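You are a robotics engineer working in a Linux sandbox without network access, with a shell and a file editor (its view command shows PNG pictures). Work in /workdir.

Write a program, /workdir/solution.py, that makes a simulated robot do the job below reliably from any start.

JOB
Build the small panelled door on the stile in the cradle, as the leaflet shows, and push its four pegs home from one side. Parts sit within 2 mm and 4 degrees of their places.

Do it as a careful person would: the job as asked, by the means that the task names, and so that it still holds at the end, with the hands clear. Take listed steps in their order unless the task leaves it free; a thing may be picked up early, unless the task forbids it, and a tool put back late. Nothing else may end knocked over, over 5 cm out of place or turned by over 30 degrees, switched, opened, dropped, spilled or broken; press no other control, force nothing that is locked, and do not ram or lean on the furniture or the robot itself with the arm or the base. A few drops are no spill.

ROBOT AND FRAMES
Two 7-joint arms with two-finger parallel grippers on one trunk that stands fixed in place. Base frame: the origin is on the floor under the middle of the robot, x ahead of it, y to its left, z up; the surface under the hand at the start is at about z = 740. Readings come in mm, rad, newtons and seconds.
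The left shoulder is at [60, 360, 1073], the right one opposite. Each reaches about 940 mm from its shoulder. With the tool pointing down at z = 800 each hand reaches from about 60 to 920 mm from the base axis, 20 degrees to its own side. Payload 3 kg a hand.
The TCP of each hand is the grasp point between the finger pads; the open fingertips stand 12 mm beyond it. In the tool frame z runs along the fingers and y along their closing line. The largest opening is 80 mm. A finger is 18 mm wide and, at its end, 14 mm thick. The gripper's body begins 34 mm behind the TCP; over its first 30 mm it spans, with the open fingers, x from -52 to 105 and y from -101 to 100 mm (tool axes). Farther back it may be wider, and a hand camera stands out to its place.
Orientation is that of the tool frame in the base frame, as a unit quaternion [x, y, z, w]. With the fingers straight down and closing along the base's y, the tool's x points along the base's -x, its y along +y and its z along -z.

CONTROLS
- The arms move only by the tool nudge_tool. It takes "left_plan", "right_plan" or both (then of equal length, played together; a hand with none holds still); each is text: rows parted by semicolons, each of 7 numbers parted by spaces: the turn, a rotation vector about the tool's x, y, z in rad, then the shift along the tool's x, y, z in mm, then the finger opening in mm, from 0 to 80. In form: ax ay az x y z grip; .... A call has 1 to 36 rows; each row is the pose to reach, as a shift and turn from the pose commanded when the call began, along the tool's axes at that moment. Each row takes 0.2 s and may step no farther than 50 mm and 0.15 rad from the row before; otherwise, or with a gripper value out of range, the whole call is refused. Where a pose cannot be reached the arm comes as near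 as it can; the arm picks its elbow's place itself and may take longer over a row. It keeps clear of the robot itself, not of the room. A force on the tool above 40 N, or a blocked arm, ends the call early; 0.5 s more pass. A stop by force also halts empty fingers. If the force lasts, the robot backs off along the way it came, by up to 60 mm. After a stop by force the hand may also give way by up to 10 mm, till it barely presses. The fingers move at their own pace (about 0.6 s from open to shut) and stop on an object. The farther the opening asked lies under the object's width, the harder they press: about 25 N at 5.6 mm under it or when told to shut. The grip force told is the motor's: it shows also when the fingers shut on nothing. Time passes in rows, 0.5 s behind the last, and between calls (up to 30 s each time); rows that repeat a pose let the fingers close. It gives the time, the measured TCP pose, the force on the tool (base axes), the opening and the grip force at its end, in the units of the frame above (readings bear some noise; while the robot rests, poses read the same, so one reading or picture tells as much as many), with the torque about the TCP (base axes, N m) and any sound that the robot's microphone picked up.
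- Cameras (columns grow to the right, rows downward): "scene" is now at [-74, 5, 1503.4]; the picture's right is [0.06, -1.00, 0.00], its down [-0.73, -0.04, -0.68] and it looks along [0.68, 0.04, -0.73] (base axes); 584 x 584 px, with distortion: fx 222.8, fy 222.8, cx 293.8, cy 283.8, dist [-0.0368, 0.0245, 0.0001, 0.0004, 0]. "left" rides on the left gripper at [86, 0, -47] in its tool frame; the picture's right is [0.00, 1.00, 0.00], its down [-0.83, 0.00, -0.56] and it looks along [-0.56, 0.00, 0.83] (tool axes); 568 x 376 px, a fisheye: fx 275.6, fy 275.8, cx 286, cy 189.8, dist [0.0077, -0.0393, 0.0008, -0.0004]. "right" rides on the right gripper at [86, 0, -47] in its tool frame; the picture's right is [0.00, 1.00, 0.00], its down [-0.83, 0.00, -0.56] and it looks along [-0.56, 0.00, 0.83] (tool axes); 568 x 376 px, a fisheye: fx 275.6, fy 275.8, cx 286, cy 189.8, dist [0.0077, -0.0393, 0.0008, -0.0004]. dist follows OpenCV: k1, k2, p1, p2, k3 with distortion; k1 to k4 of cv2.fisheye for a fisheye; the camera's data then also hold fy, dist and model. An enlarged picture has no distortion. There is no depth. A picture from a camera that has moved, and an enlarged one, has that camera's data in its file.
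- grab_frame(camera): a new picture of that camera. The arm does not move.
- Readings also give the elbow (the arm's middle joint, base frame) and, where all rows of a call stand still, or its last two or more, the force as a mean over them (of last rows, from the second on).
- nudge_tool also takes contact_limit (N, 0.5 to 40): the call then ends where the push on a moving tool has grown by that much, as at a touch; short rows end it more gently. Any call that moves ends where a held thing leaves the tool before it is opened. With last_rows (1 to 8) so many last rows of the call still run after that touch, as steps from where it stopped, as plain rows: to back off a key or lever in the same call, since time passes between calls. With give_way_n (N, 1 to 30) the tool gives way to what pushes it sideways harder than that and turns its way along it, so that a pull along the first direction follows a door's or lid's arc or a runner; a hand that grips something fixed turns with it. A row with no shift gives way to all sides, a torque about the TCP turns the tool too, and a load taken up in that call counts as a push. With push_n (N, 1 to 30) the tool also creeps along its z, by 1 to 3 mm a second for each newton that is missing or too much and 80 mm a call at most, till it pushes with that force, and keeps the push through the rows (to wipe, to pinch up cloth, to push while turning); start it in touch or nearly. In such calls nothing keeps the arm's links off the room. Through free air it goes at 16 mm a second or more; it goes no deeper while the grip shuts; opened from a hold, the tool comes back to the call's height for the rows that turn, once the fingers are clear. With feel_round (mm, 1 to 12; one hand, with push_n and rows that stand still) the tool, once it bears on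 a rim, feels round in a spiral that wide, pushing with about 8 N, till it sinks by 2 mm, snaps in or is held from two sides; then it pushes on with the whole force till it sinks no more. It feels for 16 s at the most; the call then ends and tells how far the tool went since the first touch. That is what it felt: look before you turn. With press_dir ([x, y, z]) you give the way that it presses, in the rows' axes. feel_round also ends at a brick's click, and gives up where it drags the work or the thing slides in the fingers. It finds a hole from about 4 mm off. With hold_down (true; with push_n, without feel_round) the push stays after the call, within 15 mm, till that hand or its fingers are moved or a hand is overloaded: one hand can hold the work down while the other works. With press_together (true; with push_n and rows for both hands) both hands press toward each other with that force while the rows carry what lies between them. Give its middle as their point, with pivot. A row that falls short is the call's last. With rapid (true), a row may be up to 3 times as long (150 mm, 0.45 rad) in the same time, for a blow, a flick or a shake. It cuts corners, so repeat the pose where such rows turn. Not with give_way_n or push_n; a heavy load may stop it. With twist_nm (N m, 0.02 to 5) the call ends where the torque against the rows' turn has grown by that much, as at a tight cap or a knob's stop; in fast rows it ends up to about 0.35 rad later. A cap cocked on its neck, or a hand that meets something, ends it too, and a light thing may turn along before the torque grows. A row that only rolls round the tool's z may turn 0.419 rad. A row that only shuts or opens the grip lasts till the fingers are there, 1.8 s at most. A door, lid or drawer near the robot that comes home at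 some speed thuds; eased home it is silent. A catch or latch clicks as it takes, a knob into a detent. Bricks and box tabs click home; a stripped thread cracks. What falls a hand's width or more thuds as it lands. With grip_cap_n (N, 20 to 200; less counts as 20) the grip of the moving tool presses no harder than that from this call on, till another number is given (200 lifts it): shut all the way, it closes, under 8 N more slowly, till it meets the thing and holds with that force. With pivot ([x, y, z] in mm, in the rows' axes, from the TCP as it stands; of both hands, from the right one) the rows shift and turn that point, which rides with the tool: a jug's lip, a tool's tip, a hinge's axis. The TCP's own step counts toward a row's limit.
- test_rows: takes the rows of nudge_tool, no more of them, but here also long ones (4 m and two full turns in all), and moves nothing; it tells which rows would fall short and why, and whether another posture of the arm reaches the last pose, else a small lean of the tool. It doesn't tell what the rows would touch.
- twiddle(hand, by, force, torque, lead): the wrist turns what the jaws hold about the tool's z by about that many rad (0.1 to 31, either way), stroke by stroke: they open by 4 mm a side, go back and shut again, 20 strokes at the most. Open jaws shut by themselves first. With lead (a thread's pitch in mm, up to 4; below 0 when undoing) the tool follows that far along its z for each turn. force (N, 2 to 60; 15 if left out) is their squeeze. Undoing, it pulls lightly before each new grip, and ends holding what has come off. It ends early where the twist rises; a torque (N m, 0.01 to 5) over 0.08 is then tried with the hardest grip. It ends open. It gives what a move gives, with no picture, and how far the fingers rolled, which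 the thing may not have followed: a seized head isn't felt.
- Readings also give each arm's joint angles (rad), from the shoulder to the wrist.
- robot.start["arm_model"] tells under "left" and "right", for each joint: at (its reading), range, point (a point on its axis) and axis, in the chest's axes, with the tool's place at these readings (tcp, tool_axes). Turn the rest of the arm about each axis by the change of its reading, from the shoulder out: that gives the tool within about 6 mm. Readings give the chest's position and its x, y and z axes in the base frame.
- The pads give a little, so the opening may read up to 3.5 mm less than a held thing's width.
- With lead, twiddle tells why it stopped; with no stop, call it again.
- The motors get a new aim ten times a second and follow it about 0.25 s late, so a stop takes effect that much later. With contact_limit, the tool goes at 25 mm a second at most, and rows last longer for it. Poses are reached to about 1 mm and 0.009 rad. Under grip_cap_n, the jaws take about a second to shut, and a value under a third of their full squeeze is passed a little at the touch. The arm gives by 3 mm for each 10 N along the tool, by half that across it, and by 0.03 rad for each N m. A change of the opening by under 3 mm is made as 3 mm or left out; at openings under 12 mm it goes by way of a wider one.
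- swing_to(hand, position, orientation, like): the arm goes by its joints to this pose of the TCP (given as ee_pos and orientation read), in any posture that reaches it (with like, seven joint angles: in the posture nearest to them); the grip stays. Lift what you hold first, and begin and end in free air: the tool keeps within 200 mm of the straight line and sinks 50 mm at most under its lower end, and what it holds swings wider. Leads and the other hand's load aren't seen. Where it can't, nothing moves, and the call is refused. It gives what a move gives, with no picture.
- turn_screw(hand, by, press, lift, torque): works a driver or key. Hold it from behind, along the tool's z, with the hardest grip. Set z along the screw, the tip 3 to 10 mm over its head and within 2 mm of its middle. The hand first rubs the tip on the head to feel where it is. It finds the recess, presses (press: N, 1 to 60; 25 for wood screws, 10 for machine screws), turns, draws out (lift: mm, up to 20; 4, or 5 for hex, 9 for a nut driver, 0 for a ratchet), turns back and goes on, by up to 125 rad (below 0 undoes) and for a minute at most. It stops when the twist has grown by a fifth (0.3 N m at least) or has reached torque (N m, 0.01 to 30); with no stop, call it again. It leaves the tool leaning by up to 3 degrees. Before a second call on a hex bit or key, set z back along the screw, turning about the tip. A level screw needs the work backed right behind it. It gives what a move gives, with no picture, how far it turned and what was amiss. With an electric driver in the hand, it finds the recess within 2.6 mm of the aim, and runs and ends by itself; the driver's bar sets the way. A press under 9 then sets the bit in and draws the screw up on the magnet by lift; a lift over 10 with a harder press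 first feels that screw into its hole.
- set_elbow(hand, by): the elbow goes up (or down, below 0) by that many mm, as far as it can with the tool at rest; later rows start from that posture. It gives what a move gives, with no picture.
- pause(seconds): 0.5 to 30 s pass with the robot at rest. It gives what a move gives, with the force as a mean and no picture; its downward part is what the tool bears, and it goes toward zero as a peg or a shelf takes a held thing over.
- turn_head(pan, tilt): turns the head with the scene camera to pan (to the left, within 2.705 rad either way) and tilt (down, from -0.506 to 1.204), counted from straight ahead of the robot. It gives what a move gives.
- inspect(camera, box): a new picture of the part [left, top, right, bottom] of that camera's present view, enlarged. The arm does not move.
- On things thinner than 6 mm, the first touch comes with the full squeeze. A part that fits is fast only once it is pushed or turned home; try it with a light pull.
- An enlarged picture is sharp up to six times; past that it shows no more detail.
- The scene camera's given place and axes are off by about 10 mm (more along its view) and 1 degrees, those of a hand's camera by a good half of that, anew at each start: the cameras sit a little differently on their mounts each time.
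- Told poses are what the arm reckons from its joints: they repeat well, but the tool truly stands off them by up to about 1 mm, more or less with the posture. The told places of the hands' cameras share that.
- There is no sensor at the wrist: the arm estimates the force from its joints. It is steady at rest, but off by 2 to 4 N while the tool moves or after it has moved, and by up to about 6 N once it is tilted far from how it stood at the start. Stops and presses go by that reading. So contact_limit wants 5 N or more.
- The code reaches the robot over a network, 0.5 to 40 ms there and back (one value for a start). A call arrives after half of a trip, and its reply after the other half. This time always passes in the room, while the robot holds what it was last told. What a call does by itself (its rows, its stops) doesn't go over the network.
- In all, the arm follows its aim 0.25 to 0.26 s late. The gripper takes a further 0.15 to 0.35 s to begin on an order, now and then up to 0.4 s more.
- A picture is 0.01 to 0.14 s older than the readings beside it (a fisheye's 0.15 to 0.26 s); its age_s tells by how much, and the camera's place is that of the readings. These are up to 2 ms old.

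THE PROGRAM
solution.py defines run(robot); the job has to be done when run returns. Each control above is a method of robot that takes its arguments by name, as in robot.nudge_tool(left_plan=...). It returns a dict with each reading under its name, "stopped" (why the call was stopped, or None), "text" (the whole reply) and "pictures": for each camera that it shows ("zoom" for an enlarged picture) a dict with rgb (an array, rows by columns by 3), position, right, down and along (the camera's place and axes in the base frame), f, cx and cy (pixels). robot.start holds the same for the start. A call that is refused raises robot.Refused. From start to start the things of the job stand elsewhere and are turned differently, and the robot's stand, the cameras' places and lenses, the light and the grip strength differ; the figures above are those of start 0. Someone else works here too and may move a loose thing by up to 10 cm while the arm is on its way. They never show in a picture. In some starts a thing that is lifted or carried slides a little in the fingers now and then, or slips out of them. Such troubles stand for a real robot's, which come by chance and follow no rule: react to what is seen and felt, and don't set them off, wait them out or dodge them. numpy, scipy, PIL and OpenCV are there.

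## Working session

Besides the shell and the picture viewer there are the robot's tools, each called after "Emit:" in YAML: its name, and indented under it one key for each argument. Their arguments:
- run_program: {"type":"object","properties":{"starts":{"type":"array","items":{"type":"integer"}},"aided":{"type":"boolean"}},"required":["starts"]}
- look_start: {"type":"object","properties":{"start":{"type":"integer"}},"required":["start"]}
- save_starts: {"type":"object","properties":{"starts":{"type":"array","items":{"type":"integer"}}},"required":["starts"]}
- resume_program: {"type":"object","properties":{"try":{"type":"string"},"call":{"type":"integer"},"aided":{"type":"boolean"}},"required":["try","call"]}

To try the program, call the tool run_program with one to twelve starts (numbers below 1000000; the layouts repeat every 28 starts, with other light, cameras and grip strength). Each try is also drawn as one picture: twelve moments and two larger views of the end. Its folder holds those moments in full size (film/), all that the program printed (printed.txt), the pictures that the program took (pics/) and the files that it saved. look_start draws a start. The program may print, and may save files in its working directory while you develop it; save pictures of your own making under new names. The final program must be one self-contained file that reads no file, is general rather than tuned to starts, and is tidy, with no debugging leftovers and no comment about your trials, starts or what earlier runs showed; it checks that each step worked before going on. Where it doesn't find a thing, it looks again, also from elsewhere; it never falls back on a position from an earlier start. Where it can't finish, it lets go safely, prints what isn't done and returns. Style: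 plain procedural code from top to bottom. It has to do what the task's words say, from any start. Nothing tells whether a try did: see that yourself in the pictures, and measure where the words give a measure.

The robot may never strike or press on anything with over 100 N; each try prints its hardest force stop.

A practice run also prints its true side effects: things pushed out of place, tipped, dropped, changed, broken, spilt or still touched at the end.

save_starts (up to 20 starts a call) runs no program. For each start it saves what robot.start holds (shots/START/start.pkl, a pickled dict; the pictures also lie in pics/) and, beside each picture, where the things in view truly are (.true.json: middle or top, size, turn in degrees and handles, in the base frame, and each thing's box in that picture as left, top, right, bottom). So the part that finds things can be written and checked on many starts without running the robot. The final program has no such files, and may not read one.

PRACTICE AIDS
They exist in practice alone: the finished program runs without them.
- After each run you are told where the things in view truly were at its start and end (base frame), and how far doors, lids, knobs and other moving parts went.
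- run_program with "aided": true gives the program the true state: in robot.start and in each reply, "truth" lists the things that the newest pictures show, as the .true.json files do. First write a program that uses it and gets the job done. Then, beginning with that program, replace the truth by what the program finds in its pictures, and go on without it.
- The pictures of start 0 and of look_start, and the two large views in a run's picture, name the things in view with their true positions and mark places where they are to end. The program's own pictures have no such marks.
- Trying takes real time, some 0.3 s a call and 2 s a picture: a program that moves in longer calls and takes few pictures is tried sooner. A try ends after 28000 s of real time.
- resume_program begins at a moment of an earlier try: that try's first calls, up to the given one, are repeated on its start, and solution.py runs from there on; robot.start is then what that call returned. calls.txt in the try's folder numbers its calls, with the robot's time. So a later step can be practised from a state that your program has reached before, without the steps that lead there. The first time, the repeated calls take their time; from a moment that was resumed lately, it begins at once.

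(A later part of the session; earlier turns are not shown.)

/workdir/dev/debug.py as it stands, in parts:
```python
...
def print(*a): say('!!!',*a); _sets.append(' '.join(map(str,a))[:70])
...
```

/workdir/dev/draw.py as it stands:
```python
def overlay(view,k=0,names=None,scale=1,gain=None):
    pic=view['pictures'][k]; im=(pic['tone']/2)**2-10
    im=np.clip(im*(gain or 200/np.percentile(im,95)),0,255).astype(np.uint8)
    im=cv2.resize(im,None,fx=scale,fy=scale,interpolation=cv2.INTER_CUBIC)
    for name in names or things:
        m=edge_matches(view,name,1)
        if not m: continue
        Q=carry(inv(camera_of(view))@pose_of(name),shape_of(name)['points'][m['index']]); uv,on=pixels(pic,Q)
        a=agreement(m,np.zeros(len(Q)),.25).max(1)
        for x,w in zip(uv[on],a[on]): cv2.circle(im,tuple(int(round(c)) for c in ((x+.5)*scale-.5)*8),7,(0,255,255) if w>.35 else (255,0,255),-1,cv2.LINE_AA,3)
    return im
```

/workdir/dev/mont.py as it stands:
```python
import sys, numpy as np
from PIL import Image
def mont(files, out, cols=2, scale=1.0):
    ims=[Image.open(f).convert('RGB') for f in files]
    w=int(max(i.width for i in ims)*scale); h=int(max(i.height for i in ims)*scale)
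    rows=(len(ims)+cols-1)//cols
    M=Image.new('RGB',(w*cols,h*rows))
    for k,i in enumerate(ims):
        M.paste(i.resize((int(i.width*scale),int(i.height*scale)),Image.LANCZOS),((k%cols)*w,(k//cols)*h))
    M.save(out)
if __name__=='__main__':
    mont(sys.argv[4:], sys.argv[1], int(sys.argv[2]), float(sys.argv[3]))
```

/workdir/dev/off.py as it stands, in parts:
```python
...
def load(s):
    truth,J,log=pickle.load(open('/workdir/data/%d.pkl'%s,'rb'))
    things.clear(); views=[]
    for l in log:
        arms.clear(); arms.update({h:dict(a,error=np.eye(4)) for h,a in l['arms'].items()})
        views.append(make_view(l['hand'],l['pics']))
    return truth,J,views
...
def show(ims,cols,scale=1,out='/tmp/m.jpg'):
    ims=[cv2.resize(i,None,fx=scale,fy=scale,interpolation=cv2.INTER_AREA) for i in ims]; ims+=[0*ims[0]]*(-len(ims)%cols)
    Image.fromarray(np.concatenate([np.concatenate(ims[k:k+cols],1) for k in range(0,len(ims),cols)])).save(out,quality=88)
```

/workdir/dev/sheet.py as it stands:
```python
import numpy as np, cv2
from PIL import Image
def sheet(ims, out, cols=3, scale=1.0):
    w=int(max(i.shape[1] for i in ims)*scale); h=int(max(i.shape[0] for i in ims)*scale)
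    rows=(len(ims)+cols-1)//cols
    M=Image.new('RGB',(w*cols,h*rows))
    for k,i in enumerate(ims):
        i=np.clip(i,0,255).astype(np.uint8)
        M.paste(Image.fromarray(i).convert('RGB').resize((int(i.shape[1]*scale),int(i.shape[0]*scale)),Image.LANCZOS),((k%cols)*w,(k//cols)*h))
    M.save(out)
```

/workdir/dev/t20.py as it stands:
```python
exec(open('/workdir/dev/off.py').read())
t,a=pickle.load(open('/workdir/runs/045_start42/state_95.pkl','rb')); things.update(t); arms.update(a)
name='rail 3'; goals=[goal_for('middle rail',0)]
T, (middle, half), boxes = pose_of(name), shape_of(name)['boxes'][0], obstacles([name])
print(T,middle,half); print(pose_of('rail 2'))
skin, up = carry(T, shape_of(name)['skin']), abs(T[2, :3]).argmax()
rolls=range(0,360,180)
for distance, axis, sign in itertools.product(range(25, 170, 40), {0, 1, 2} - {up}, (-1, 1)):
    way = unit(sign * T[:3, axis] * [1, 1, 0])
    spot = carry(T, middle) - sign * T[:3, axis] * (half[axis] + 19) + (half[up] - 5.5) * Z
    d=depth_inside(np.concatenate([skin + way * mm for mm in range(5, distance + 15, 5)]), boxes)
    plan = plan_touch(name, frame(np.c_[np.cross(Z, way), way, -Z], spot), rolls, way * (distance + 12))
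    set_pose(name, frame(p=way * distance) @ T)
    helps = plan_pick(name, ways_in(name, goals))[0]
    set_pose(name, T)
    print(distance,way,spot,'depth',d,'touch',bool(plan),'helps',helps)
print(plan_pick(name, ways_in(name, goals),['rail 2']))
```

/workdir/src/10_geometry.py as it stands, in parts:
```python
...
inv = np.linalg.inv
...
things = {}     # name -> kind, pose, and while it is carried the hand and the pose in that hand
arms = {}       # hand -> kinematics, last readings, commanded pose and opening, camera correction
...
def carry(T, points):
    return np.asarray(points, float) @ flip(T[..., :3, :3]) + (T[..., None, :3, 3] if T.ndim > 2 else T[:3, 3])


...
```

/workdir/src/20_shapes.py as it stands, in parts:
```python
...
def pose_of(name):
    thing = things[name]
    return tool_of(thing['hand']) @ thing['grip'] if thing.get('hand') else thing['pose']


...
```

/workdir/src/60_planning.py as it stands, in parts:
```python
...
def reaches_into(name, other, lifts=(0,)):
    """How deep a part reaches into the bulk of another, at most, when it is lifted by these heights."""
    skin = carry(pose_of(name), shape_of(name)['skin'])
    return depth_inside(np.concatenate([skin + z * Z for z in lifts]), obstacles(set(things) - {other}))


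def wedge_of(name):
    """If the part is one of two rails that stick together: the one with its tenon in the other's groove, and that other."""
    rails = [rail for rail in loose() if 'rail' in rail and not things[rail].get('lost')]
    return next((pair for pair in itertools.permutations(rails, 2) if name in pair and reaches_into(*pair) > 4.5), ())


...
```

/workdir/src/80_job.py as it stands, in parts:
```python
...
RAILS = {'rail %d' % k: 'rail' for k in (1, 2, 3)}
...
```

```bash
cd /workdir; sed -i "s/^name='rail 3'/set_pose('rail 2',shift(-200,-200)@pose_of('rail 2'))\nname='rail 3'/" dev/t20.py; python3 dev/t20.py | tail -17; sed -n 1,60p src/30_arm.py; grep -n "def obstacles" -A14 src/30_arm.py
```

```text
25 [-1.   -0.06 -0.  ] [817.77 284.09 768.63] depth 15.247314 touch True helps inf
25 [1.   0.06 0.  ] [739.89 279.78 768.43] depth -0.099975586 touch False helps 0.7064039031153698
25 [-0.06  1.   -0.  ] [782.76 211.04 768.68] depth -0.09729004 touch False helps inf
25 [ 0.06 -1.    0.  ] [774.91 352.83 768.38] depth -0.09094238 touch True helps inf
65 [-1.   -0.06 -0.  ] [817.77 284.09 768.63] depth 15.402527 touch False helps inf
65 [1.   0.06 0.  ] [739.89 279.78 768.43] depth -0.099975586 touch False helps 0.7070961600221287
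65 [-0.06  1.   -0.  ] [782.76 211.04 768.68] depth -0.09729004 touch False helps 3.487542453499011
65 [ 0.06 -1.    0.  ] [774.91 352.83 768.38] depth 6.3401976 touch True helps inf
105 [-1.   -0.06 -0.  ] [817.77 284.09 768.63] depth 15.402527 touch False helps inf
105 [1.   0.06 0.  ] [739.89 279.78 768.43] depth -0.099975586 touch False helps 7.480340684373792
105 [-0.06  1.   -0.  ] [782.76 211.04 768.68] depth -0.09729004 touch False helps 0.4310610635835923
105 [ 0.06 -1.    0.  ] [774.91 352.83 768.38] depth 8.617126 touch True helps 5.204459800882883
145 [-1.   -0.06 -0.  ] [817.77 284.09 768.63] depth 15.402527 touch False helps 0.6388720165224322
145 [1.   0.06 0.  ] [739.89 279.78 768.43] depth -0.099975586 touch False helps inf
145 [-0.06  1.   -0.  ] [782.76 211.04 768.68] depth -0.09729004 touch False helps 0.09250961768063291
145 [ 0.06 -1.    0.  ] [774.91 352.83 768.38] depth 8.623535 touch False helps 1.094936932767644
(inf, None)
# ---------------------------------------------------------------- the arms: kinematics and clearance

def balls(radius, *axes):
    centres = grid(*axes)
    return np.c_[centres, np.full(len(centres), radius)]


PALM = np.r_[balls(19, [0], np.linspace(-84, 84, 9), (-54, -75, -96)), balls(7, (-7, 7), np.linspace(-90, 90, 15), [-41]),
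             balls(28, [0], (-40, 0, 40), [-82]), balls(7, (-46, -36), (-10, 0, 10), (-52, -62, -72, -81)),
             balls(22, [90], [0], [-66]), balls(11, [42], [0], [-89]), balls(11, [62], [0], [-80]),
             balls(26, [0], (-70, 70), [-135]), balls(49, [0], [0], (-145, -195, -245))]
FINGER = np.r_[balls(3.5, (-5.5, 0, 5.5), (3.5, 11), (-3, 3, 8.5)), balls(6, (-4.5, 4.5), [14], [-11]),
               balls(6, (-4.5, 4.5), [18.5], (-19, -28))]
CAMERA = frame(np.array([[0, -.828, -.5607], [1, 0, 0], [0, -.5607, .828]]), (86, 0, -47))
DOWN = spin(Y, 180)


def hand_balls(opening):
    finger = FINGER + [0, opening / 2, 0, 0]
    return np.r_[PALM, finger, finger * [1, -1, 1, 1]]


def put_balls(T, spheres):
    centres = carry(T, spheres[:, :3])
    return np.concatenate([centres, np.broadcast_to(spheres[:, 3:], centres.shape[:-1] + (1,))], -1)


def set_up_arms(start):
    chest = frame(np.array(start['chest axes']).T, start['chest position'])
    for hand in HANDS:
        model = start['arm_model'][hand]
        tool = frame(Rotation.from_matrix(np.array(model['tool_axes']).T).as_matrix(), model['tcp'])
        arms[hand] = dict(at=np.array(model['at']), range=np.array(model['range']), tool=chest @ tool,
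                          points=carry(chest, model['point']), axes=unit(rotate(chest[:3, :3], model['axis'])),
                          opening=80, lens=np.eye(4), error=np.eye(4))
    note(start)
    for arm in arms.values():
        arm['aim'] = arm['pose']


def note(reply):
    for hand, arm in arms.items():
        arm['pose'] = frame(Rotation.from_quat(reply[hand + '_orientation']).as_matrix(), reply[hand + '_ee_pos'])
        arm['joints'] = np.array(reply[hand + '_joint angles'])
        arm['gap'] = reply[hand + '_finger_gap']
        arm['force'] = np.array(reply[hand + '_contact_force'])
    return reply


def forward(hand, joints):
    """Tool poses for rows of joint angles, and balls that cover the links."""
    arm = arms[hand]
    T, points, axes = np.eye(4), [], []
    for i, (point, axis) in enumerate(zip(arm['points'], arm['axes'])):
        R = turn(axis, joints[..., i] - arm['at'][i])
        T = T @ frame(R, point - R @ point)
        points.append(T[..., :3, :3] @ point + T[..., :3, 3])
        axes.append(T[..., :3, :3] @ axis)
    shoulder, elbow, wrist, plate = points[0], points[3], points[4], -SIDE[hand] * axes[5]
    root = elbow + (wrist - elbow) * .3
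118:def obstacles(skip=()):
119-    """The boxes of everything but the named things: inverse poses and half sizes."""
120-    names = [name for name in things if name not in skip]
121-    if not names:
122-        return shift(z=-660)[None], np.array([[2000, 2000, 100.]])
123-    return (np.concatenate([inv(pose_of(name) @ frame(p=shape_of(name)['boxes'][:, 0])) for name in names]),
124-            np.concatenate([shape_of(name)['boxes'][:, 1] for name in names]))
125-
126-
127-def box_gap(spheres, boxes):
128-    """The least gap between each set of balls and the boxes; below 0 they overlap."""
129-    to_box, half = (np.float32(a) for a in boxes)
130-    sets = np.float32(spheres).reshape((-1,) + spheres.shape[-2:])
131-    gaps = []
132-    for s in np.array_split(sets, 1 + sets.size * len(half) // 400000):
```

```bash
cd /workdir; cat src/75_joining.py; cut -c1-210 runs/045_start27/log.txt | sed -n 1,75p
```

```text
# ---------------------------------------------------------------- making the joints

def post_watcher(robot, name, goal):
    """Takes the free hand to where its camera sees the joint from another side; returns the hands that see it."""
    hand, kind = things[name]['hand'], things[name]['kind']
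    poses = [frame(p=-goal['way'] * (goal['depth'] + 5) * k) @ goal['pose'] for k in (1, .5, 0)]
    tools = [T @ inv(things[name]['grip']) for T in poses]
    points = carry(poses[0], grid((4, 12, 20), (-3, 3), (-3, 3))) if kind == 'peg' else carry(poses[1], shape_of(name)['skin'][::4])
    azimuth = {'panel': 20, 'stile': 20, 'peg': 70}.get(kind, 55) * SIDE[hand]
    closing = tools[0][:3, 1] if kind == 'peg' else None     # a peg's tilt between the pads shows only along this line
    for distance in (270, 340, 420):
        posture = viewpoint(OTHER[hand], points, azimuth, 28, distance, tools + [tools[-1] @ shift(z=-45)], closing)
        if posture is not None:
            set_jaws(robot, OTHER[hand], 80)
            travel(robot, OTHER[hand], posture)
            return hand, OTHER[hand]
    return hand,


def look_at_joint(robot, name, way, eyes):
    """Views of a part, with close ones of the end that goes in."""
    part = corners_of(name)
    end = part[part @ way > (part @ way).max() - 8]
    spots = [end.mean(0) + grid(*[(-30, 30)] * 3)]
    if things[name]['kind'] == 'stile':
        spots = [spots[0] + pose_of(name)[:3, 1] * y for y in (-120, 120)]
    return [look(robot, hand, None, part, *spots) for hand in eyes]


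def line_up(robot, name, goal, eyes):
    """Brings the part to just before its joint, by sight."""
    hand = things[name]['hand']
    for attempt in range(6):
        views = look_at_joint(robot, name, goal['way'], eyes)
        check_hold(name)
        if refit(views, name, slides(name)) < SEEN:
            raise Setback('the %s is not seen in the hand' % name)
        target = goal_for(goal['joint'], goal['short'] + goal['depth'] + 5)['pose']
        if 'rail' in name and not attempt:
            weigh_rails(views, [name])
            if things[name]['kind'] != JOINTS[goal['joint']][0] or apart(pose_of(name), target)[1] > 90:
                raise Setback('the grooves of the %s do not suit this joint' % name)
        if things[name]['kind'] == 'peg':
            set_pose(name, pose_of(name) @ spin(X, -np.degrees(untwist(inv(target) @ pose_of(name))[3])))
        if np.isinf(held_costs(name, [goal_for(goal['joint'], goal['short'])], -1)[0]):
            raise Setback('the %s has slid in the jaws' % name)
        error = largest_gap(name, pose_of(name), target)
        if glide(robot, hand, target @ inv(pose_of(name)) @ arms[hand]['aim'], 6, contact_limit=15) and error < 1.2 + .2 * attempt:
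            return
    raise Setback('the %s would not line up' % name)


def measure_joint(robot, name, joint, eyes, missing):
    """Looks whether a part that was let go stands in the joint, and how far it stands proud."""
    thing, way, depth = things[name], way_into(joint), JOINTS[joint][4]
    thing.update(joint=joint, lost=False, inspected=thing['kind'] == 'panel', proud=max(0, missing))
    thing['pose'] = frame(p=-way * thing['proud']) @ seat_of(joint)
    inward = way @ thing['pose'][:3, :3]
    changes = frame(p=inward * (thing['proud'] - np.arange(0, depth, .7))[:, None])
    views = look_at_joint(robot, name, way, eyes)
    if refit(views, name, changes, .4 + abs(inward), 2 if thing['kind'] == 'peg' else .5) < SEEN:
        thing.update(joint=None, lost=True)
        raise Setback('the %s does not stand in its joint' % name)
    proud, aside, degrees = misfit(name, joint)
    thing.update(proud=max(0, proud), seated=max(proud, aside) < 2 and degrees < (6 if thing['kind'] == 'peg' else 4))


def insert(robot, name, goal):
    """Pushes the held part into its joint and lets go."""
    hand, joint, way = things[name]['hand'], goal['joint'], goal['way']
    eyes, level = post_watcher(robot, name, goal), things[name]['kind'] == 'peg'
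    for aside in (0, 1.2, -1.2):
        line_up(robot, name, goal, eyes)
        if aside:
            glide(robot, hand, frame(p=aside * unit(np.cross(way, arms[hand]['aim'][:3, 1]))) @ arms[hand]['aim'])
        for force in (8, 22):
            missing = misfit(name, joint)[0] - goal['short']
            if force == 8 or (missing > 1 and entered(goal, missing)):
                push(robot, hand, way, missing + (1.5 if level else force / 2.5) * (not goal['short']), force)
                check_hold(name)
            if arms[hand]['hindered']:
                rest(robot, OTHER[hand])
                eyes = [hand]
        missing = misfit(name, joint)[0] - goal['short']
        if entered(goal, missing) and (missing < 4 or missing < goal['depth'] / 2 < 20):
            release(robot, hand)
            return measure_joint(robot, name, joint, eyes, missing + goal['short'] * level)
        glide(robot, hand, frame(p=-way * (goal['depth'] + 8 - missing)) @ arms[hand]['aim'], 3)
    raise Setback('the %s would not go in' % name)


def press_home(robot, name):
    """Presses with shut fingertips on a part that stands proud of its seat."""
    joint, kind = things[name]['joint'], things[name]['kind']
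    way, missing, T = way_into(joint), things[name]['proud'], pose_of(name)
    spot = T[:3, 3] + way * ((corners_of(name) - T[:3, 3]) @ way).min()
    if kind == 'stile':
        spot += T[:3, 1] * np.clip(-8000 * T[:3, 1] @ way, -100, 100)
    side = unit(np.cross(way, (.3, .9, .1)))
    plan = plan_touch(name, frame(np.c_[np.cross(side, way), side, way], spot), range(0, 360, 15), way * missing)
    if not plan:
        raise Setback('the %s cannot be pressed home' % name)
    hand, touch = plan['hand'], put_fingertips(robot, name, plan)
    push(robot, hand, way, missing + (9 if kind == 'peg' else 22), 28)
    glide(robot, hand, frame(p=-way * 45) @ touch, 8)
    measure_joint(robot, name, joint, [hand], 0)


def face_door(robot, hand, points):
    """Takes a hand to where its camera sees these points of the door from the front and from its own side."""
    rest(robot, OTHER[hand])
    for distance in (230, 300, 380):
        posture = viewpoint(hand, points, -50 * SIDE[hand], 22, distance)
        if posture is not None:
            set_jaws(robot, hand, 80)
            return travel(robot, hand, posture)
    raise Setback('the %s hand has no view of the door' % hand)


def inspect_door(robot):
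    """Measures the frame and the pegs once more, each from its own side. A closed frame holds the panels in place."""
    for hand in HANDS:
        joints = [joint for joint in fitted() if OTHER[hand] not in joint and not things[fitted()[joint]].get('inspected')]
        if joints:
            face_door(robot, hand, np.array([seat_of(joint)[:3, 3] for joint in joints]))
        for joint in joints:
            name = fitted()[joint]
            measure_joint(robot, name, joint, [hand], things[name]['proud'])
            things[name]['inspected'] = True


[   0   0] --- step
[  85  70] calibrated True [789.73 -20.17 741.24   0.02   0.02   0.02] [array([-2.89,  2.96, -5.21,  0.15, -0.59, -0.24]), array([ 3.49, -4.08, -1.43, -0.49, -0.01,  0.31])] [0.81 0.83 0.78 0.8  0.75 0.74 0.78 
[ 188  70]  pick_out rail 1 0.79 [773.09 323.59 786.45]
[ 190  70]  pick_out rail 2 0.74 [836.78 264.83 764.37]
[ 194  70]  pick_out rail 3 0.69 [793.51 344.04 764.48]
[ 195  70]  votes {'rail 1': ('end', [-143.0, 0.0, -157.0]), 'rail 2': ('end', [-83.0, 0.0, -47.0]), 'rail 3': ('mid', [0.0, -21.0, -17.0])}
[ 195  70] --- step
[ 195  70] put aside rail 1
[ 195  70] take rail 1 end rail left w 26.0 skew 0 tcp in part [ 5.9   0.   67.22] z [-0.01  0.26 -0.97] from None
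[ 210  75]  refit v1 rail 1 score 0.89 n [318] moved [-0.3  0.2 -0.3  0.  -0.2 -0.3] at [773.3 323.2 786.2] views [0.74] [0.8]
[ 218  79]  gap left 25.8
[ 227  83]  refit v2 rail 1 score 0.80 n [154] moved [ 0.   0.2  0.4 -0.1  0.5 -0.6] at [773.2 323.5 846.5] views [0.66] [0.6] gap 25.8
[ 227  83]  votes {'rail 1': ('end', [-145.0, 0.0, -157.0]), 'rail 2': ('end', [-83.0, 0.0, -47.0]), 'rail 3': ('mid', [0.0, -21.0, -17.0])}
[ 241  89]  refit v3 rail 1 score 0.81 n [151] moved [-0.   0.4  0.1  0.   0.3  0.8] at [524.4 339.3 807.5] views [0.35] [0.6] gap 25.8
[ 248  91]  push left asked 8.0 went 5.2 limit 8 False F [-0.5 -0.2  3. ]
[ 253  96]  refit v4 rail 1 score 0.78 n [305] moved [-0.2 -0.  -0.2  0.  -0.1  0.3] at [525.  339.1 752.3] views [0.59] [0.8]
[ 253  96] --- step
[ 255  96] take rail 2 end rail left w 26.0 skew 0 tcp in part [-5.9   0.   67.22] z [ 0.06 -0.25 -0.97] from None
[ 262 103]  refit v5 rail 2 score 0.87 n [167] moved [ 0.3 -0.1  0.   0.1 -0.4  0.2] at [837.6 264.6 764.1] views [0.71] [0.6]
[ 268 107]  gap left 25.6
[ 273 108] !!! the rail 2 sticks to another rail
[ 273 108] --- step
[ 274 109]  gap left 25.6
[ 274 109] put aside rail 3
[ 307 114] take rail 3 middle rail right w 26.0 skew 0 tcp in part [  5.9    0.   -68.78] z [-0.05  0.99  0.12] from left
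[ 319 121]  refit v6 rail 3 score 0.55 n [323] moved [19.5 -0.7 -3.4  2.   6.7 -7.6] at [602.  -25.1 927. ] views [0.] [0.] gap 25.6
[ 319 121] !!! the rail 3 has moved
[ 319 121] --- step
[ 321 122]  gap left 25.6
[ 321 122] put aside rail 3
[ 357 126] take rail 3 middle rail right w 40.0 skew 0 tcp in part [ 8.9   0.   39.22] z [-0.01  1.   -0.06] from left
[ 369 133]  refit v7 rail 3 score 0.75 n [439] moved [37.8 -0.7  2.   4.3  8.2 -5.3] at [599.9 -41.8 921.7] views [0.6] [0.7] gap 25.6
[ 369 133] !!! the rail 3 has moved
[ 369 133] --- step
[ 372 134]  gap left 25.6
[ 372 134] put aside rail 3
[ 402 138] take rail 3 middle rail right w 40.0 skew 0 tcp in part [9. 0. 0.] z [ 0.06  1.   -0.01] from left
[ 417 145]  refit v8 rail 3 score 0.79 n [304] moved [-0.3 -0.9  2.6  5.9 -0.  -0.8] at [602.3  -6.3 928.9] views [0.55] [0.8] gap 25.6
[ 425 149]  gap right 39.3
[ 478 175]    TEXT nudge_tool stopped in row 25 (left hand): the held thing left the tool; the commanded pose is now the measured one
[ 483 176]  push right asked 35.0 went 35.0 limit 12 True F [ 2.8  1.7 -2.6]
[ 483 176]  lever forces [9, 6, 5, 4, 4, 10, 12, 14, 14, 14, 16, 14, 17, 15, 18, 21, 22, 21, 24, 23, 24, 27, 30, 33, 36, 4, 4] gaps [0.0, 39.1]
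[ 493 182]  refit v9 rail 3 score 0.75 n [249] moved [-8.6 -0.6  7.6  0.1  0.7  3.2] at [560.6  16.  887. ] views [0.43] [0.3] gap 39.1
[ 493 182]  votes {'rail 1': ('end', [-145.0, 0.0, -157.0]), 'rail 2': ('end', [-83.0, 0.0, -47.0]), 'rail 3': ('mid', [0.0, -29.0, -26.0])}
[ 506 189]  refit v10 rail 3 score 0.84 n [250] moved [-1.1 -0.1  0.1  0.3 -1.9  0.3] at [ 525.4 -290.5  806. ] views [0.66] [0.4] gap 39.3
[ 511 191]  push right asked 8.0 went 1.4 limit 8 False F [-1.8  0.4  0.8]
[ 518 196]  refit v11 rail 3 score 0.86 n [286] moved [-2.8 -5.  -3.2 -0.7 -0.   5.4] at [ 528.4 -295.2  753.7] views [0.72] [0.5]
[ 518 196] --- step
[ 519 197]  gap left 0.0
[ 519 197] !!! the rail 2 slipped out of the jaws
[ 519 197] --- step
[ 575 229]  pick_out rail 2 0.42 
[ 639 259]  pick_out rail 2 0.40 
[ 704 289]  pick_out rail 2 0.44 
[ 775 322]  pick_out rail 2 0.47 
[ 845 353]  pick_out rail 2 0.42 
[ 909 383]  pick_out rail 2 0.78 [ 573.13 -374.07  761.75]
[ 909 383]  votes {'rail 1': ('end', [-145.0, 0.0, -157.0]), 'rail 3': ('mid', [0.0, -29.0, -26.0]), 'rail 2': ('end', [-6.0, 0.0, -29.0])}
[ 909 383] --- step
[ 910 383] take rail 3 middle rail right w 26.0 skew 0 tcp in part [  6.   0. -68.] z [ 0.01 -0.1  -0.99] from None
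[ 929 390]  refit v12 rail 3 score 0.81 n [288] moved [-0.6  0.1  0.4 -0.  -0.  -0.4] at [ 528.  -295.2  753.2] views [0.69] [1.2]
[ 935 394]  gap right 25.6
[ 940 395] !!! the rail 3 sticks to another rail
[ 940 395] --- step
[ 941 396]  gap right 25.6
[ 941 396] put aside rail 2
[ 958 401] take rail 2 end rail left w 26.0 skew 0 tcp in part [  6.   0. -68.] z [-0.07 -0.99 -0.11] from right
[ 970 408]  refit v13 rail 2 score 0.56 n [358] moved [ 0.7 -7.2 -9.2 -4.6  9.9 -9.8] at [605.1  -5.  921.1] views [0.69] [1.2] gap 25.6
[ 970 408] !!! the rail 2 has moved
[ 970 408] --- step
[ 973 409]  gap right 25.6
[ 973 409] put aside rail 2
[ 994 415] take rail 2 end rail left w 40.0 skew 0 tcp in part [  9.   0. -20.] z [ 0.05 -0.99  0.15] from right
[1007 422]  refit v14 rail 2 score 0.29 n [309] moved [ 0.  0.  0.  0. -0.  0.] at [600.5  -6.  931. ] views [0.61] [1.1] gap 25.6
[1007 422] !!! the rail 2 is not where it was
```

```bash
cd /workdir; grep -l "sticks to another" runs/*/log.txt; cat dev/debug.py; cat dev/x_lever.py; ls runs | tr '\n' ' '
```

```text
runs/034_start9/log.txt
runs/036_start37/log.txt
runs/045_start27/log.txt


import time, os, pickle, traceback, copy, builtins
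from PIL import Image
np.set_printoptions(precision=2,suppress=True,linewidth=170)
_t0=time.time(); _n=[0]; _calls=[0]; _rt=[0]; _shots=[0]; _log=open('log.txt','w'); _sets=[]; _refits=[]
def say(*a): builtins.print('[%4.0f %3d]'%(time.time()-_t0,_calls[0]),*a,flush=True,file=_log)
def print(*a): say('!!!',*a); _sets.append(' '.join(map(str,a))[:70])
def pv(T): return untwist(T)*[1,1,1,57.3,57.3,57.3]
def save_sheet(ims,tag):
    _n[0]+=1; M=np.concatenate(ims,1); Image.fromarray(M).save('v%03d_%s.jpg'%(_n[0],tag.replace(' ','_')),quality=80); return _n[0]
def wrap(fn,after=None,before=None):
    f=globals()[fn]
    def g(*a,**k):
        b=before(*a,**k) if before else None
        r=f(*a,**k)
        if after: after(r,b,*a,**k)
        return r
    globals()[fn]=g
def _mv(r,b,hand,shots): r['shots']=list(range(_shots[0]-len(shots),_shots[0]))
wrap('make_view',_mv)
def bare(views): return [{k:copy.deepcopy(x) for k,x in v.items() if k!='pictures'} for v in views]
def _pre(views,name,changes=None,*a):
    _refits.append(dict(things=copy.deepcopy(things),arms=copy.deepcopy(arms),views=bare(views),name=name,changes=None if changes is None else len(changes),args=a))
    return pose_of(name)
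def _refit(r,b,views,name,*a,**k):
    n=save_sheet([overlay(v,i) for v in views for i in range(min(2,len(v['pictures'])))],name)
    say(' refit v%d'%n,name,'score %.2f'%r,'n',[len(support([v],name)) for v in views],'moved',np.round(pv(inv(b)@pose_of(name)),1),'at',np.round(pose_of(name)[:3,3],1),
        'views',np.array([view_suits(v) for v in views]),np.round([norm(v['slack'][:3]) for v in views],1),*(['gap',arms[things[name]['hand']]['gap']] if things[name].get('hand') else []))
wrap('refit',_refit,_pre)
_finds=[]
def _pf(views,shape,centre,radius): _finds.append(dict(things=copy.deepcopy(things),arms=copy.deepcopy(arms),views=bare(views),centre=centre,kind=[k for k in SHAPES if SHAPES[k] is shape][0]))
wrap('guess_poses',None,_pf)
wrap('close_in',None,lambda robot,name,plan: say('take',name,things[name]['kind'],plan['hand'],'w',plan['width'],'skew',plan['skew'],'tcp in part',plan['tool'][:3,3],'z',(pose_of(name)@plan['tool'])[:3,2],'from',things[name].get('hand')))
wrap('set_jaws',lambda r,b,robot,hand,o: o==0 and say(' gap',hand,arms[hand]['gap']))
wrap('push',lambda r,b,robot,hand,way,d,f: say(' push',hand,'asked %.1f went %.1f'%(d,(arms[hand]['pose'][:3,3]-b)@way),'limit',f,r,'F',arms[hand]['force']),lambda robot,hand,*a: arms[hand]['pose'][:3,3])
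wrap('insert',None,lambda robot,name,goal: say('insert',name,goal.get('joint'),things[name]['hand'],'short',goal['short'],'z',arms[things[name]['hand']]['pose'][:3,2]))
wrap('set_down',None,lambda robot,name: say('set down',name))
wrap('inspect_door',None,lambda robot: say('inspect'))
wrap('put_aside',None,lambda robot,name: say('put aside',name))
wrap('weigh_rails',lambda *a: say(' votes',{n:(t['kind'][:3],np.round(t['votes']-t['votes'].max()).tolist()) for n,t in things.items() if 'rail' in n and not t.get('joint')}))
wrap('pick_out',lambda r,b,views,name,*a: say(' pick_out',name,'%.2f'%r,pose_of(name)[:3,3] if name in things else ''))
wrap('calibrate',lambda r,b,views: say('calibrated',r,pv(pose_of('jig')),[pv(arms[h]['lens']) for h in HANDS],np.array([support([v],'jig').mean() for v in views])))
wrap('measure_joint',lambda r,b,robot,name,joint,*a: say('SEATED',name,joint,np.array(misfit(name,joint)),'jig',pv(pose_of('jig'))[[0,1,2,5]]))
wrap('press_home',None,lambda robot,name: say('press',name,things[name]['proud']))
def _save(robot):
    pickle.dump((things,arms),open('state_%d.pkl'%_calls[0],'wb')); say('--- step')
wrap('next_step',None,_save)
class Spy:
    def __init__(s,r): s.r=r; s.start=r.start; s.Refused=r.Refused
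    def __getattr__(s,k):
        f=getattr(s.r,k)
        def g(**kw):
            t=time.time(); rep=f(**kw); _calls[0]+=1; _rt[0]+=time.time()-t; _shots[0]+=k=='inspect'
            for l in rep.get('text','').split('\n'):
                if any(w in l.lower() for w in ('heard','stopped','short')) and 'as was asked' not in l: say('   TEXT',k,l[:160])
            return rep
        return g
_run=run
def run(robot):
    try: _run(Spy(robot))
    except Exception: say(traceback.format_exc()); _sets.append(traceback.format_exc()[-60:])
    say('end; robot time',round(_rt[0]))
    pickle.dump(_finds,open('finds.pkl','wb')); pickle.dump(_refits,open('refits.pkl','wb'))
    builtins.print('fitted',len(fitted()),'proud',[round(float(things[n]['proud']),1) for n in fitted().values()],_sets[-6:],len(_sets))

_la=lever_apart
def lever_apart(robot,name,wedge):
    _g=globals()['glide']; fs=[]
    def g(robot_,hand,T,*a,**k):
        r=_g(robot_,hand,T,*a,**k); fs.append(round(float(norm(arms[hand]['force'])))); return r
    globals()['glide']=g
    try: _la(robot,name,wedge)
    finally: globals()['glide']=_g; say(' lever forces',fs,'gaps',[arms[h]['gap'] for h in HANDS])
wrap('shove',None,lambda robot,name,plan: say('shove',name,plan['hand'],plan['stroke'],plan['tool'][:3,2:].T.ravel()))
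_la=lever_apart
def lever_apart(robot,name,wedge):
    _g=globals()['glide']; ims=[]
    def shot():
        p=robot.inspect(camera=things[name]['hand'] or 'right',box=[186,90,386,290])['pictures']['zoom']['rgb']
        q=robot.inspect(camera='left',box=[186,90,386,290])['pictures']['zoom']['rgb']
        ims.append(np.concatenate([cv2.resize(p,(330,330)),cv2.resize(q,(330,330))],0))
    def g(robot_,hand,T,*a,**k):
        r=_g(robot_,hand,T,*a,**k)
        say('  glide',hand,r,'pos',arms[hand]['pose'][:3,3],'F',arms[hand]['force'],'other',arms[OTHER[hand]]['pose'][:3,3],arms[OTHER[hand]]['force'],'gaps',arms[hand]['gap'],arms[OTHER[hand]]['gap'])
        if _cnt[0]%3==0 or _cnt[0]>10: shot()
        _cnt[0]+=1
        return r
    _cnt=[0]; globals()['glide']=g
    shot()
    try: _la(robot,name,wedge)
    finally:
        globals()['glide']=_g; shot()
        while len(ims)%6: ims.append(ims[0]*0)
        Image.fromarray(np.concatenate([np.concatenate(ims[i:i+6],1) for i in range(0,len(ims),6)],0)).save('lever.jpg')
        raise KeyError('stop')
002_start0 003_start3 004_start3 005_start3 006_start3 007_start0 007_start10 008_start1 008_start11 008_start12 008_start13 008_start2 008_start3 008_start4 008_start5 008_start6 008_start7 008_start8 008_start9 009_start6 010_start6 011_start6 012_start6 013_start6 014_start6 015_start6 016_start0 016_start1 016_start2 016_start3 016_start5 016_start7 017_start1 017_start3 017_start4 017_start6 017_start8 017_start9 018_start1 019_start10 019_start11 019_start12 019_start13 019_start34 019_start35 019_start4 019_start9 020_start13 020_start28 020_start29 020_start30 020_start31 020_start34 020_start35 020_start9 021_start9 022_start9 023_start9 024_start9 025_start9 026_start9 027_start9 028_start9 029_start9 030_start9 031_start9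 032_start9 033_start9 034_start9 035_start9 036_start14 036_start15 036_start16 036_start37 038_start14 038_start22 038_start25 039_start25 040_start25 041_start16 041_start17 041_start18 041_start19 041_start20 042_start19 043_start19 044_start19 045_start21 045_start23 045_start24 045_start26 045_start27 045_start42 045_start53 
```

```bash
cd /workdir; python3 dev/mont.py /tmp/m.jpg 2 0.75 runs/045_start27/v00{5,6,7,8}_*.jpg; sed -n 1,99p src/20_shapes.py; grep -n -B12 -A8 "lever forces" runs/036_start37/log.txt | cut -c1-200; grep -A14 "sticks" runs/036_start37/log.txt | cut -c1-200
```

```text
# ---------------------------------------------------------------- shapes of the parts and the jig

def block(x, y, z, narrow=None):
    """Corners of a block; narrow = (axis, insets) draws in its second face along that axis."""
    corners = grid(x, y, z).reshape(2, 2, 2, 3)
    if narrow:
        face = np.moveaxis(corners, narrow[0], 0)[1]
        face -= np.sign(face - face.mean((0, 1))) * narrow[1]
    return corners


def ring(centre, radius, count=12):
    """A circle round the x axis, as segments."""
    a = np.arange(count + 1) * 2 * np.pi / count
    p = np.array(centre) + radius / np.cos(np.pi / count) * np.c_[0 * a, np.cos(a), np.sin(a)]
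    return list(zip(p, p[1:]))


def sample_lines(lines, step):
    points, ways = [np.zeros((0, 3))], [np.zeros((0, 3))]
    for a, b in np.array(lines, float):
        n = max(1, int(norm(b - a) / step))
        points.append(a + (b - a) * (np.arange(n)[:, None] + .5) / n)
        ways.append(np.tile(unit(b - a), (n, 1)))
    return np.concatenate(points), np.concatenate(ways)


def block_edges(blocks):
    return [e for c in blocks for axis in range(3) for e in np.moveaxis(c, axis, 2).reshape(4, 2, 3)]


def as_boxes(blocks):
    """Middles and half sizes."""
    return np.array([[c.mean((0, 1, 2)), np.ptp(c.reshape(8, 3), axis=0) / 2] for c in blocks])


def make_shape(blocks, bulk, step, lines=(), own_edges=True):
    """blocks hide what is behind them and give the edges to look for; bulk is what can collide."""
    planes = []
    for c in blocks:
        for face in itertools.chain(*(np.moveaxis(c, axis, 0) for axis in range(3))):
            n = unit(np.cross(face[1, 1] - face[0, 0], face[1, 0] - face[0, 1]))
            n *= np.sign(n @ (face.mean((0, 1)) - c.mean((0, 1, 2))))
            planes.append(np.r_[n, n @ face[0, 0]])
    planes = np.array(planes)
    points, ways = sample_lines(block_edges(blocks) if own_edges else [], step)
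    u = unit(np.cross(ways, [.31, .53, .79]))
    filled = np.zeros(len(points))
    for a in np.arange(72) * np.pi / 36:
        near = points + .1 * (u * np.cos(a) + np.cross(ways, u) * np.sin(a))
        outside = (near @ planes[:, :3].T - planes[:, 3]).reshape(len(near), len(blocks), 6).max(2)
        filled += (outside.min(1) < 1e-6) / 72
    crease = (abs(filled - .5) > .025) & (filled < .97)
    more_points, more_ways = sample_lines(lines, step)
    points = np.r_[points[crease], more_points]
    return dict(planes=planes.astype(np.float32), points=points, ways=np.r_[ways[crease], more_ways],
                normals=np.zeros_like(points), boxes=as_boxes(bulk), skin=sample_lines(block_edges(bulk), 6)[0],
                corners=np.reshape(bulk, (-1, 3)), radius=norm(blocks, axis=-1).max())


def rail_shape(core, drilled=False):
    """x through the faces, z along the rail. core is the span of y that the grooves leave."""
    blocks = [block((-3.5, 3.5), core, (-52, 52))]
    holes = []
    for k in (-1, 1):
        blocks += [block((3.5 * k, 11 * k), (-20, 20), (-52, 52)), block((-3.9, 3.9), (-13, 13), (52 * k, 77.8 * k)),
                   block((-3.9, 3.9), (-13, 13), (77.8 * k, 81 * k), (2, (2.1, 2.1, 0)))]
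        if drilled:
            holes += ring((-3.9, 0, 67 * k), 4.35) + ring((3.9, 0, 67 * k), 4.35)
    bulk = [block((-11, 11), (-20, 20), (-52, 52)), block((-4, 4), (-13, 13), (-81, 81))]
    return make_shape(blocks, bulk, 2.2, holes)


def stile_shape():
    """x through the faces, y along the stile, groove and mortises towards +z."""
    cuts = (-150, -139.4, -112.8, -13.3, 13.3, 112.8, 139.4, 150)
    blocks = [block((-11, 11), y, (-20, 20)) for y in (cuts[:2], cuts[-2:])]
    for i in range(1, 6):
        half, floor = (4.25, -10) if i % 2 else (3.45, 13)
        blocks += [block(x, cuts[i:i + 2], (-20, 20)) for x in ((-11, -half), (half, 11))]
        blocks.append(block((-half, half), cuts[i:i + 2], (-20, floor)))
    holes = [line for centre in grid((-11, 11), (-126.1, 126.1), [5.1]) for line in ring(centre, 4.35)]
    return make_shape(blocks, [block((-11, 11), (-150, 150), (-20, 20))], 3, holes)


def panel_shape():
    blocks = [block((-3, 3), (-48.9, 48.9), (-55.4, 55.4))]
    for k in (-1, 1):
        blocks += [block((3 * k, 7 * k), (-39.7, 39.7), (-49.2, 49.2), (0, (0, 11.2, 11.2))),
                   block((-3, 3), (-48.9, 48.9), (55.4 * k, 58.5 * k), (2, (1.8, 1.8, 0)))]
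    bulk = [block((-3, 3), (-49, 49), (-58, 58)), block((-7, 7), (-30, 30), (-40, 40))]
    return make_shape(blocks, bulk, 3)


def peg_shape():
    """x towards the tip, from the shoulder under the head. Its sides show as outlines only."""
    blocks = [carry(spin(X, a), block(x, (-.9 * r, .9 * r), (-.37 * r, .37 * r)))
              for x, r in (((-13.4, 0), 6.5), ((0, 19.5), 3.9)) for a in (0, 45, 90, 135)]
    rims = ring((-14, 0, 0), 5.6, 20) + ring((0, 0, 0), 6.5, 20) + ring((21, 0, 0), 2.6, 12)
7-[ 100  69] --- step
8-[ 101  69] take rail 1 end rail left w 26.0 skew 0 tcp in part [ -5.9    0.   -67.22] z [ 0.06 -0.25 -0.97] from None
9-[ 115  74]  refit v1 rail 1 score 0.89 n [165] moved [ 0.4  0.  -0.2 -0.1  0.4 -0.1] at [844.3 324.1 763. ] views [0.7] [0.5]
10-[ 123  78]  gap left 25.8
11-[ 128  79] !!! the rail 1 sticks to another rail
12-[ 128  79] --- step
13-[ 129  80]  gap left 25.8
14-[ 129  80] put aside rail 2
15-[ 147  85] take rail 2 middle rail right w 26.0 skew 0 tcp in part [ 6.  0. 68.] z [ 0.06  1.   -0.07] from left
16-[ 159  92]  refit v2 rail 2 score 0.76 n [183] moved [-0.1  0.2  1.  -1.   0.5 -0.4] at [600.8  -6.4 929.7] views [0.74] [0.4] gap 25.8
17-[ 168  96]  gap right 25.8
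18-[ 211 114]  push right asked 35.0 went 35.1 limit 12 True F [-2.7 -0.6 -1.7]
19:[ 211 114]  lever forces [3, 4, 8, 10, 12, 15, 18, 19, 20, 23, 22, 22, 25, 24, 25, 11, 4, 3] gaps [28.1, 25.3]
20-[ 226 122]  refit v3 rail 2 score 0.82 n [129] moved [ 1.5  0.2  7.1  0.1 -1.7 -0.1] at [638.  -12.5 943.4] views [0.69] [0.4] gap 25.3
21-[ 226 122]  votes {'rail 1': ('end', [-53.0, 0.0, -63.0]), 'rail 2': ('mid', [0.0, -146.0, -40.0]), 'rail 3': ('end', [-48.0, 0.0, -8.0])}
22-[ 247 130]  refit v4 rail 2 score 0.83 n [128] moved [-0.4  0.1  0.4  0.1  0.3 -0.2] at [525.6 250.1 806.4] views [0.54] [0.6] gap 25.3
23-[ 257 132]  push right asked 8.0 went 5.0 limit 8 True F [-0.6 -1.2  6.6]
24-[ 264 137]  refit v5 rail 2 score 0.85 n [161] moved [ 0.2 -0.  -0.   0.   0.2 -0.4] at [526.  249.6 751.1] views [0.58] [0.9]
25-[ 264 137] --- step
26-[ 265 138]  gap left 25.8
27-[ 265 138] put aside rail 1
[ 128  79] !!! the rail 1 sticks to another rail
[ 128  79] --- step
[ 129  80]  gap left 25.8
[ 129  80] put aside rail 2
[ 147  85] take rail 2 middle rail right w 26.0 skew 0 tcp in part [ 6.  0. 68.] z [ 0.06  1.   -0.07] from left
[ 159  92]  refit v2 rail 2 score 0.76 n [183] moved [-0.1  0.2  1.  -1.   0.5 -0.4] at [600.8  -6.4 929.7] views [0.74] [0.4] gap 25.8
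[ 168  96]  gap right 25.8
[ 211 114]  push right asked 35.0 went 35.1 limit 12 True F [-2.7 -0.6 -1.7]
[ 211 114]  lever forces [3, 4, 8, 10, 12, 15, 18, 19, 20, 23, 22, 22, 25, 24, 25, 11, 4, 3] gaps [28.1, 25.3]
[ 226 122]  refit v3 rail 2 score 0.82 n [129] moved [ 1.5  0.2  7.1  0.1 -1.7 -0.1] at [638.  -12.5 943.4] views [0.69] [0.4] gap 25.3
[ 226 122]  votes {'rail 1': ('end', [-53.0, 0.0, -63.0]), 'rail 2': ('mid', [0.0, -146.0, -40.0]), 'rail 3': ('end', [-48.0, 0.0, -8.0])}
[ 247 130]  refit v4 rail 2 score 0.83 n [128] moved [-0.4  0.1  0.4  0.1  0.3 -0.2] at [525.6 250.1 806.4] views [0.54] [0.6] gap 25.3
[ 257 132]  push right asked 8.0 went 5.0 limit 8 True F [-0.6 -1.2  6.6]
[ 264 137]  refit v5 rail 2 score 0.85 n [161] moved [ 0.2 -0.  -0.   0.   0.2 -0.4] at [526.  249.6 751.1] views [0.58] [0.9]
[ 264 137] --- step
```

View /tmp/m.jpg

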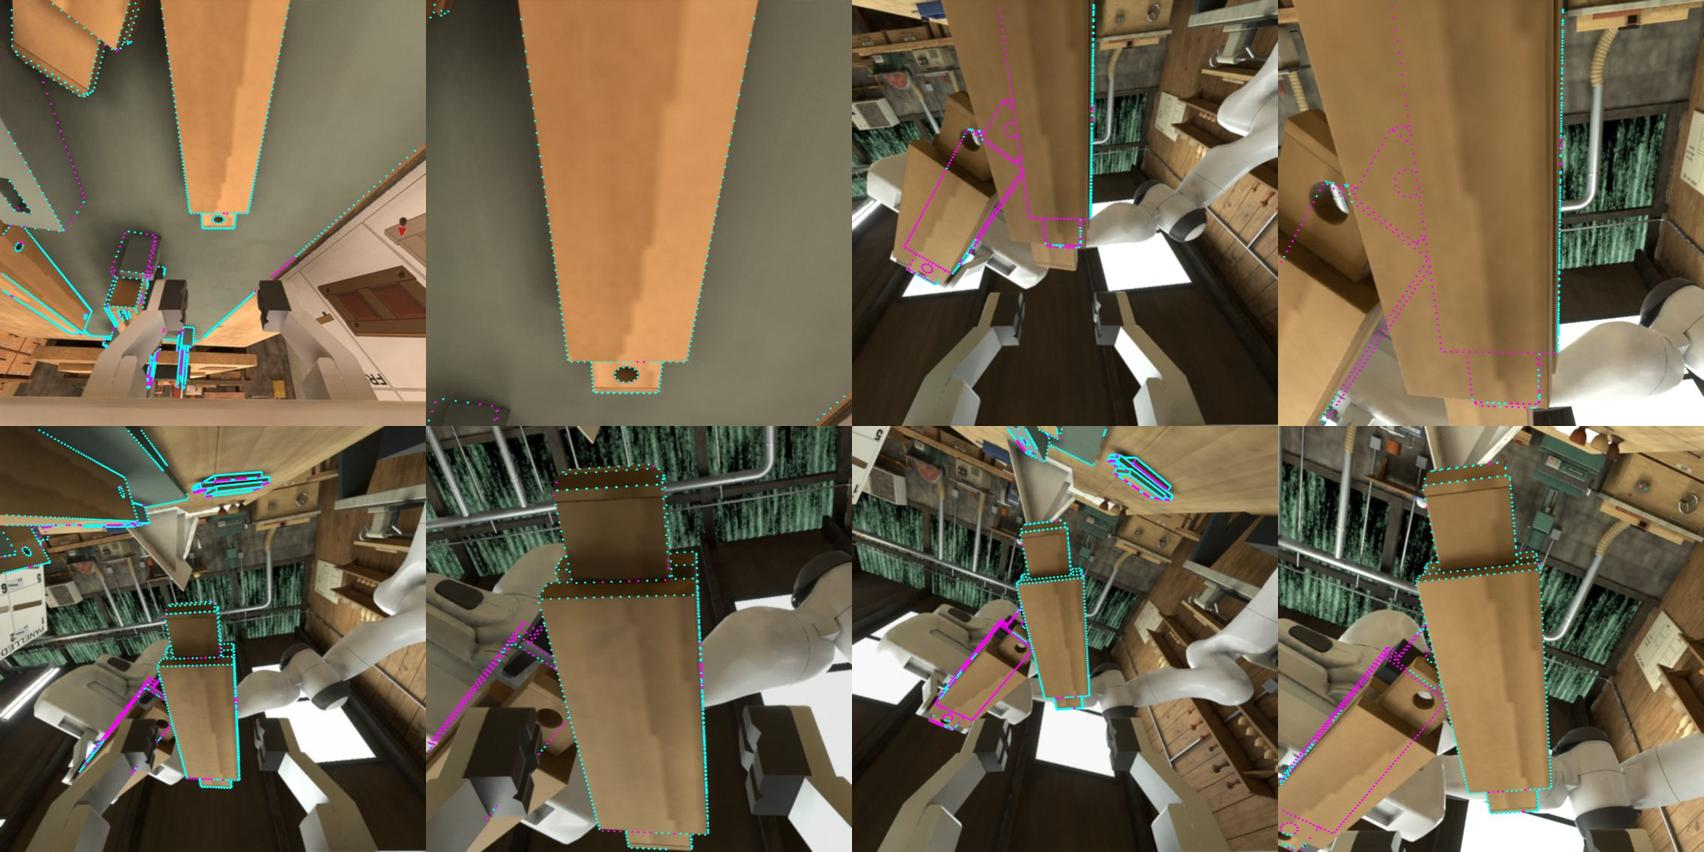

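```bash
cd /workdir; ls runs/036_start37/state_* | head -4; cat > dev/t21.py <<'E'
exec(open('/workdir/dev/off.py').read())
from PIL import ImageDraw
ims=[]
for f in ('036_start37/state_69','045_start27/state_96','045_start27/state_383'):
    things.clear(); t,a=pickle.load(open('/workdir/runs/%s.pkl'%f,'rb')); things.update(t); arms.update(a)
    w=[wedge_of(n) for n in RAILS if wedge_of(n)][0]
    R=inv(pose_of(w[1]))@pose_of(w[0]); print(f,w,reaches_into(*w)); print(R)
    im=Image.new('RGB',(600,700),'white'); d=ImageDraw.Draw(im)
    for T,c in ((np.eye(4),'blue'),(R,'red')):
        for hy,hz in ((20,52),(13,81)):
            P=carry(T,[(0,-hy,-hz),(0,hy,-hz),(0,hy,hz),(0,-hy,hz)])[:,1:]*2+(300,350); d.polygon([tuple(p) for p in P],outline=c)
    ims.append(np.array(im))
show(ims,3)
E
python3 dev/t21.py
```

```text
runs/036_start37/state_0.pkl
runs/036_start37/state_137.pkl
runs/036_start37/state_157.pkl
runs/036_start37/state_211.pkl
036_start37/state_69 ('rail 2', 'rail 1') 8.685974
[[  1.     0.     0.     0.17]
 [  0.    -0.86   0.51  63.79]
 [  0.    -0.51  -0.86 -48.04]
 [  0.     0.     0.     1.  ]]
045_start27/state_96 ('rail 2', 'rail 3') 8.450745
[[  1.    -0.    -0.01  -0.56]
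 [ -0.01  -0.79  -0.61 -71.4 ]
 [ -0.     0.61  -0.79 -55.24]
 [  0.     0.     0.     1.  ]]
045_start27/state_383 ('rail 2', 'rail 3') 8.228821
[[ -1.     0.     0.    -0.16]
 [ -0.    -0.7    0.71 -78.64]
 [  0.     0.71   0.7  -45.78]
 [  0.     0.     0.     1.  ]]
```

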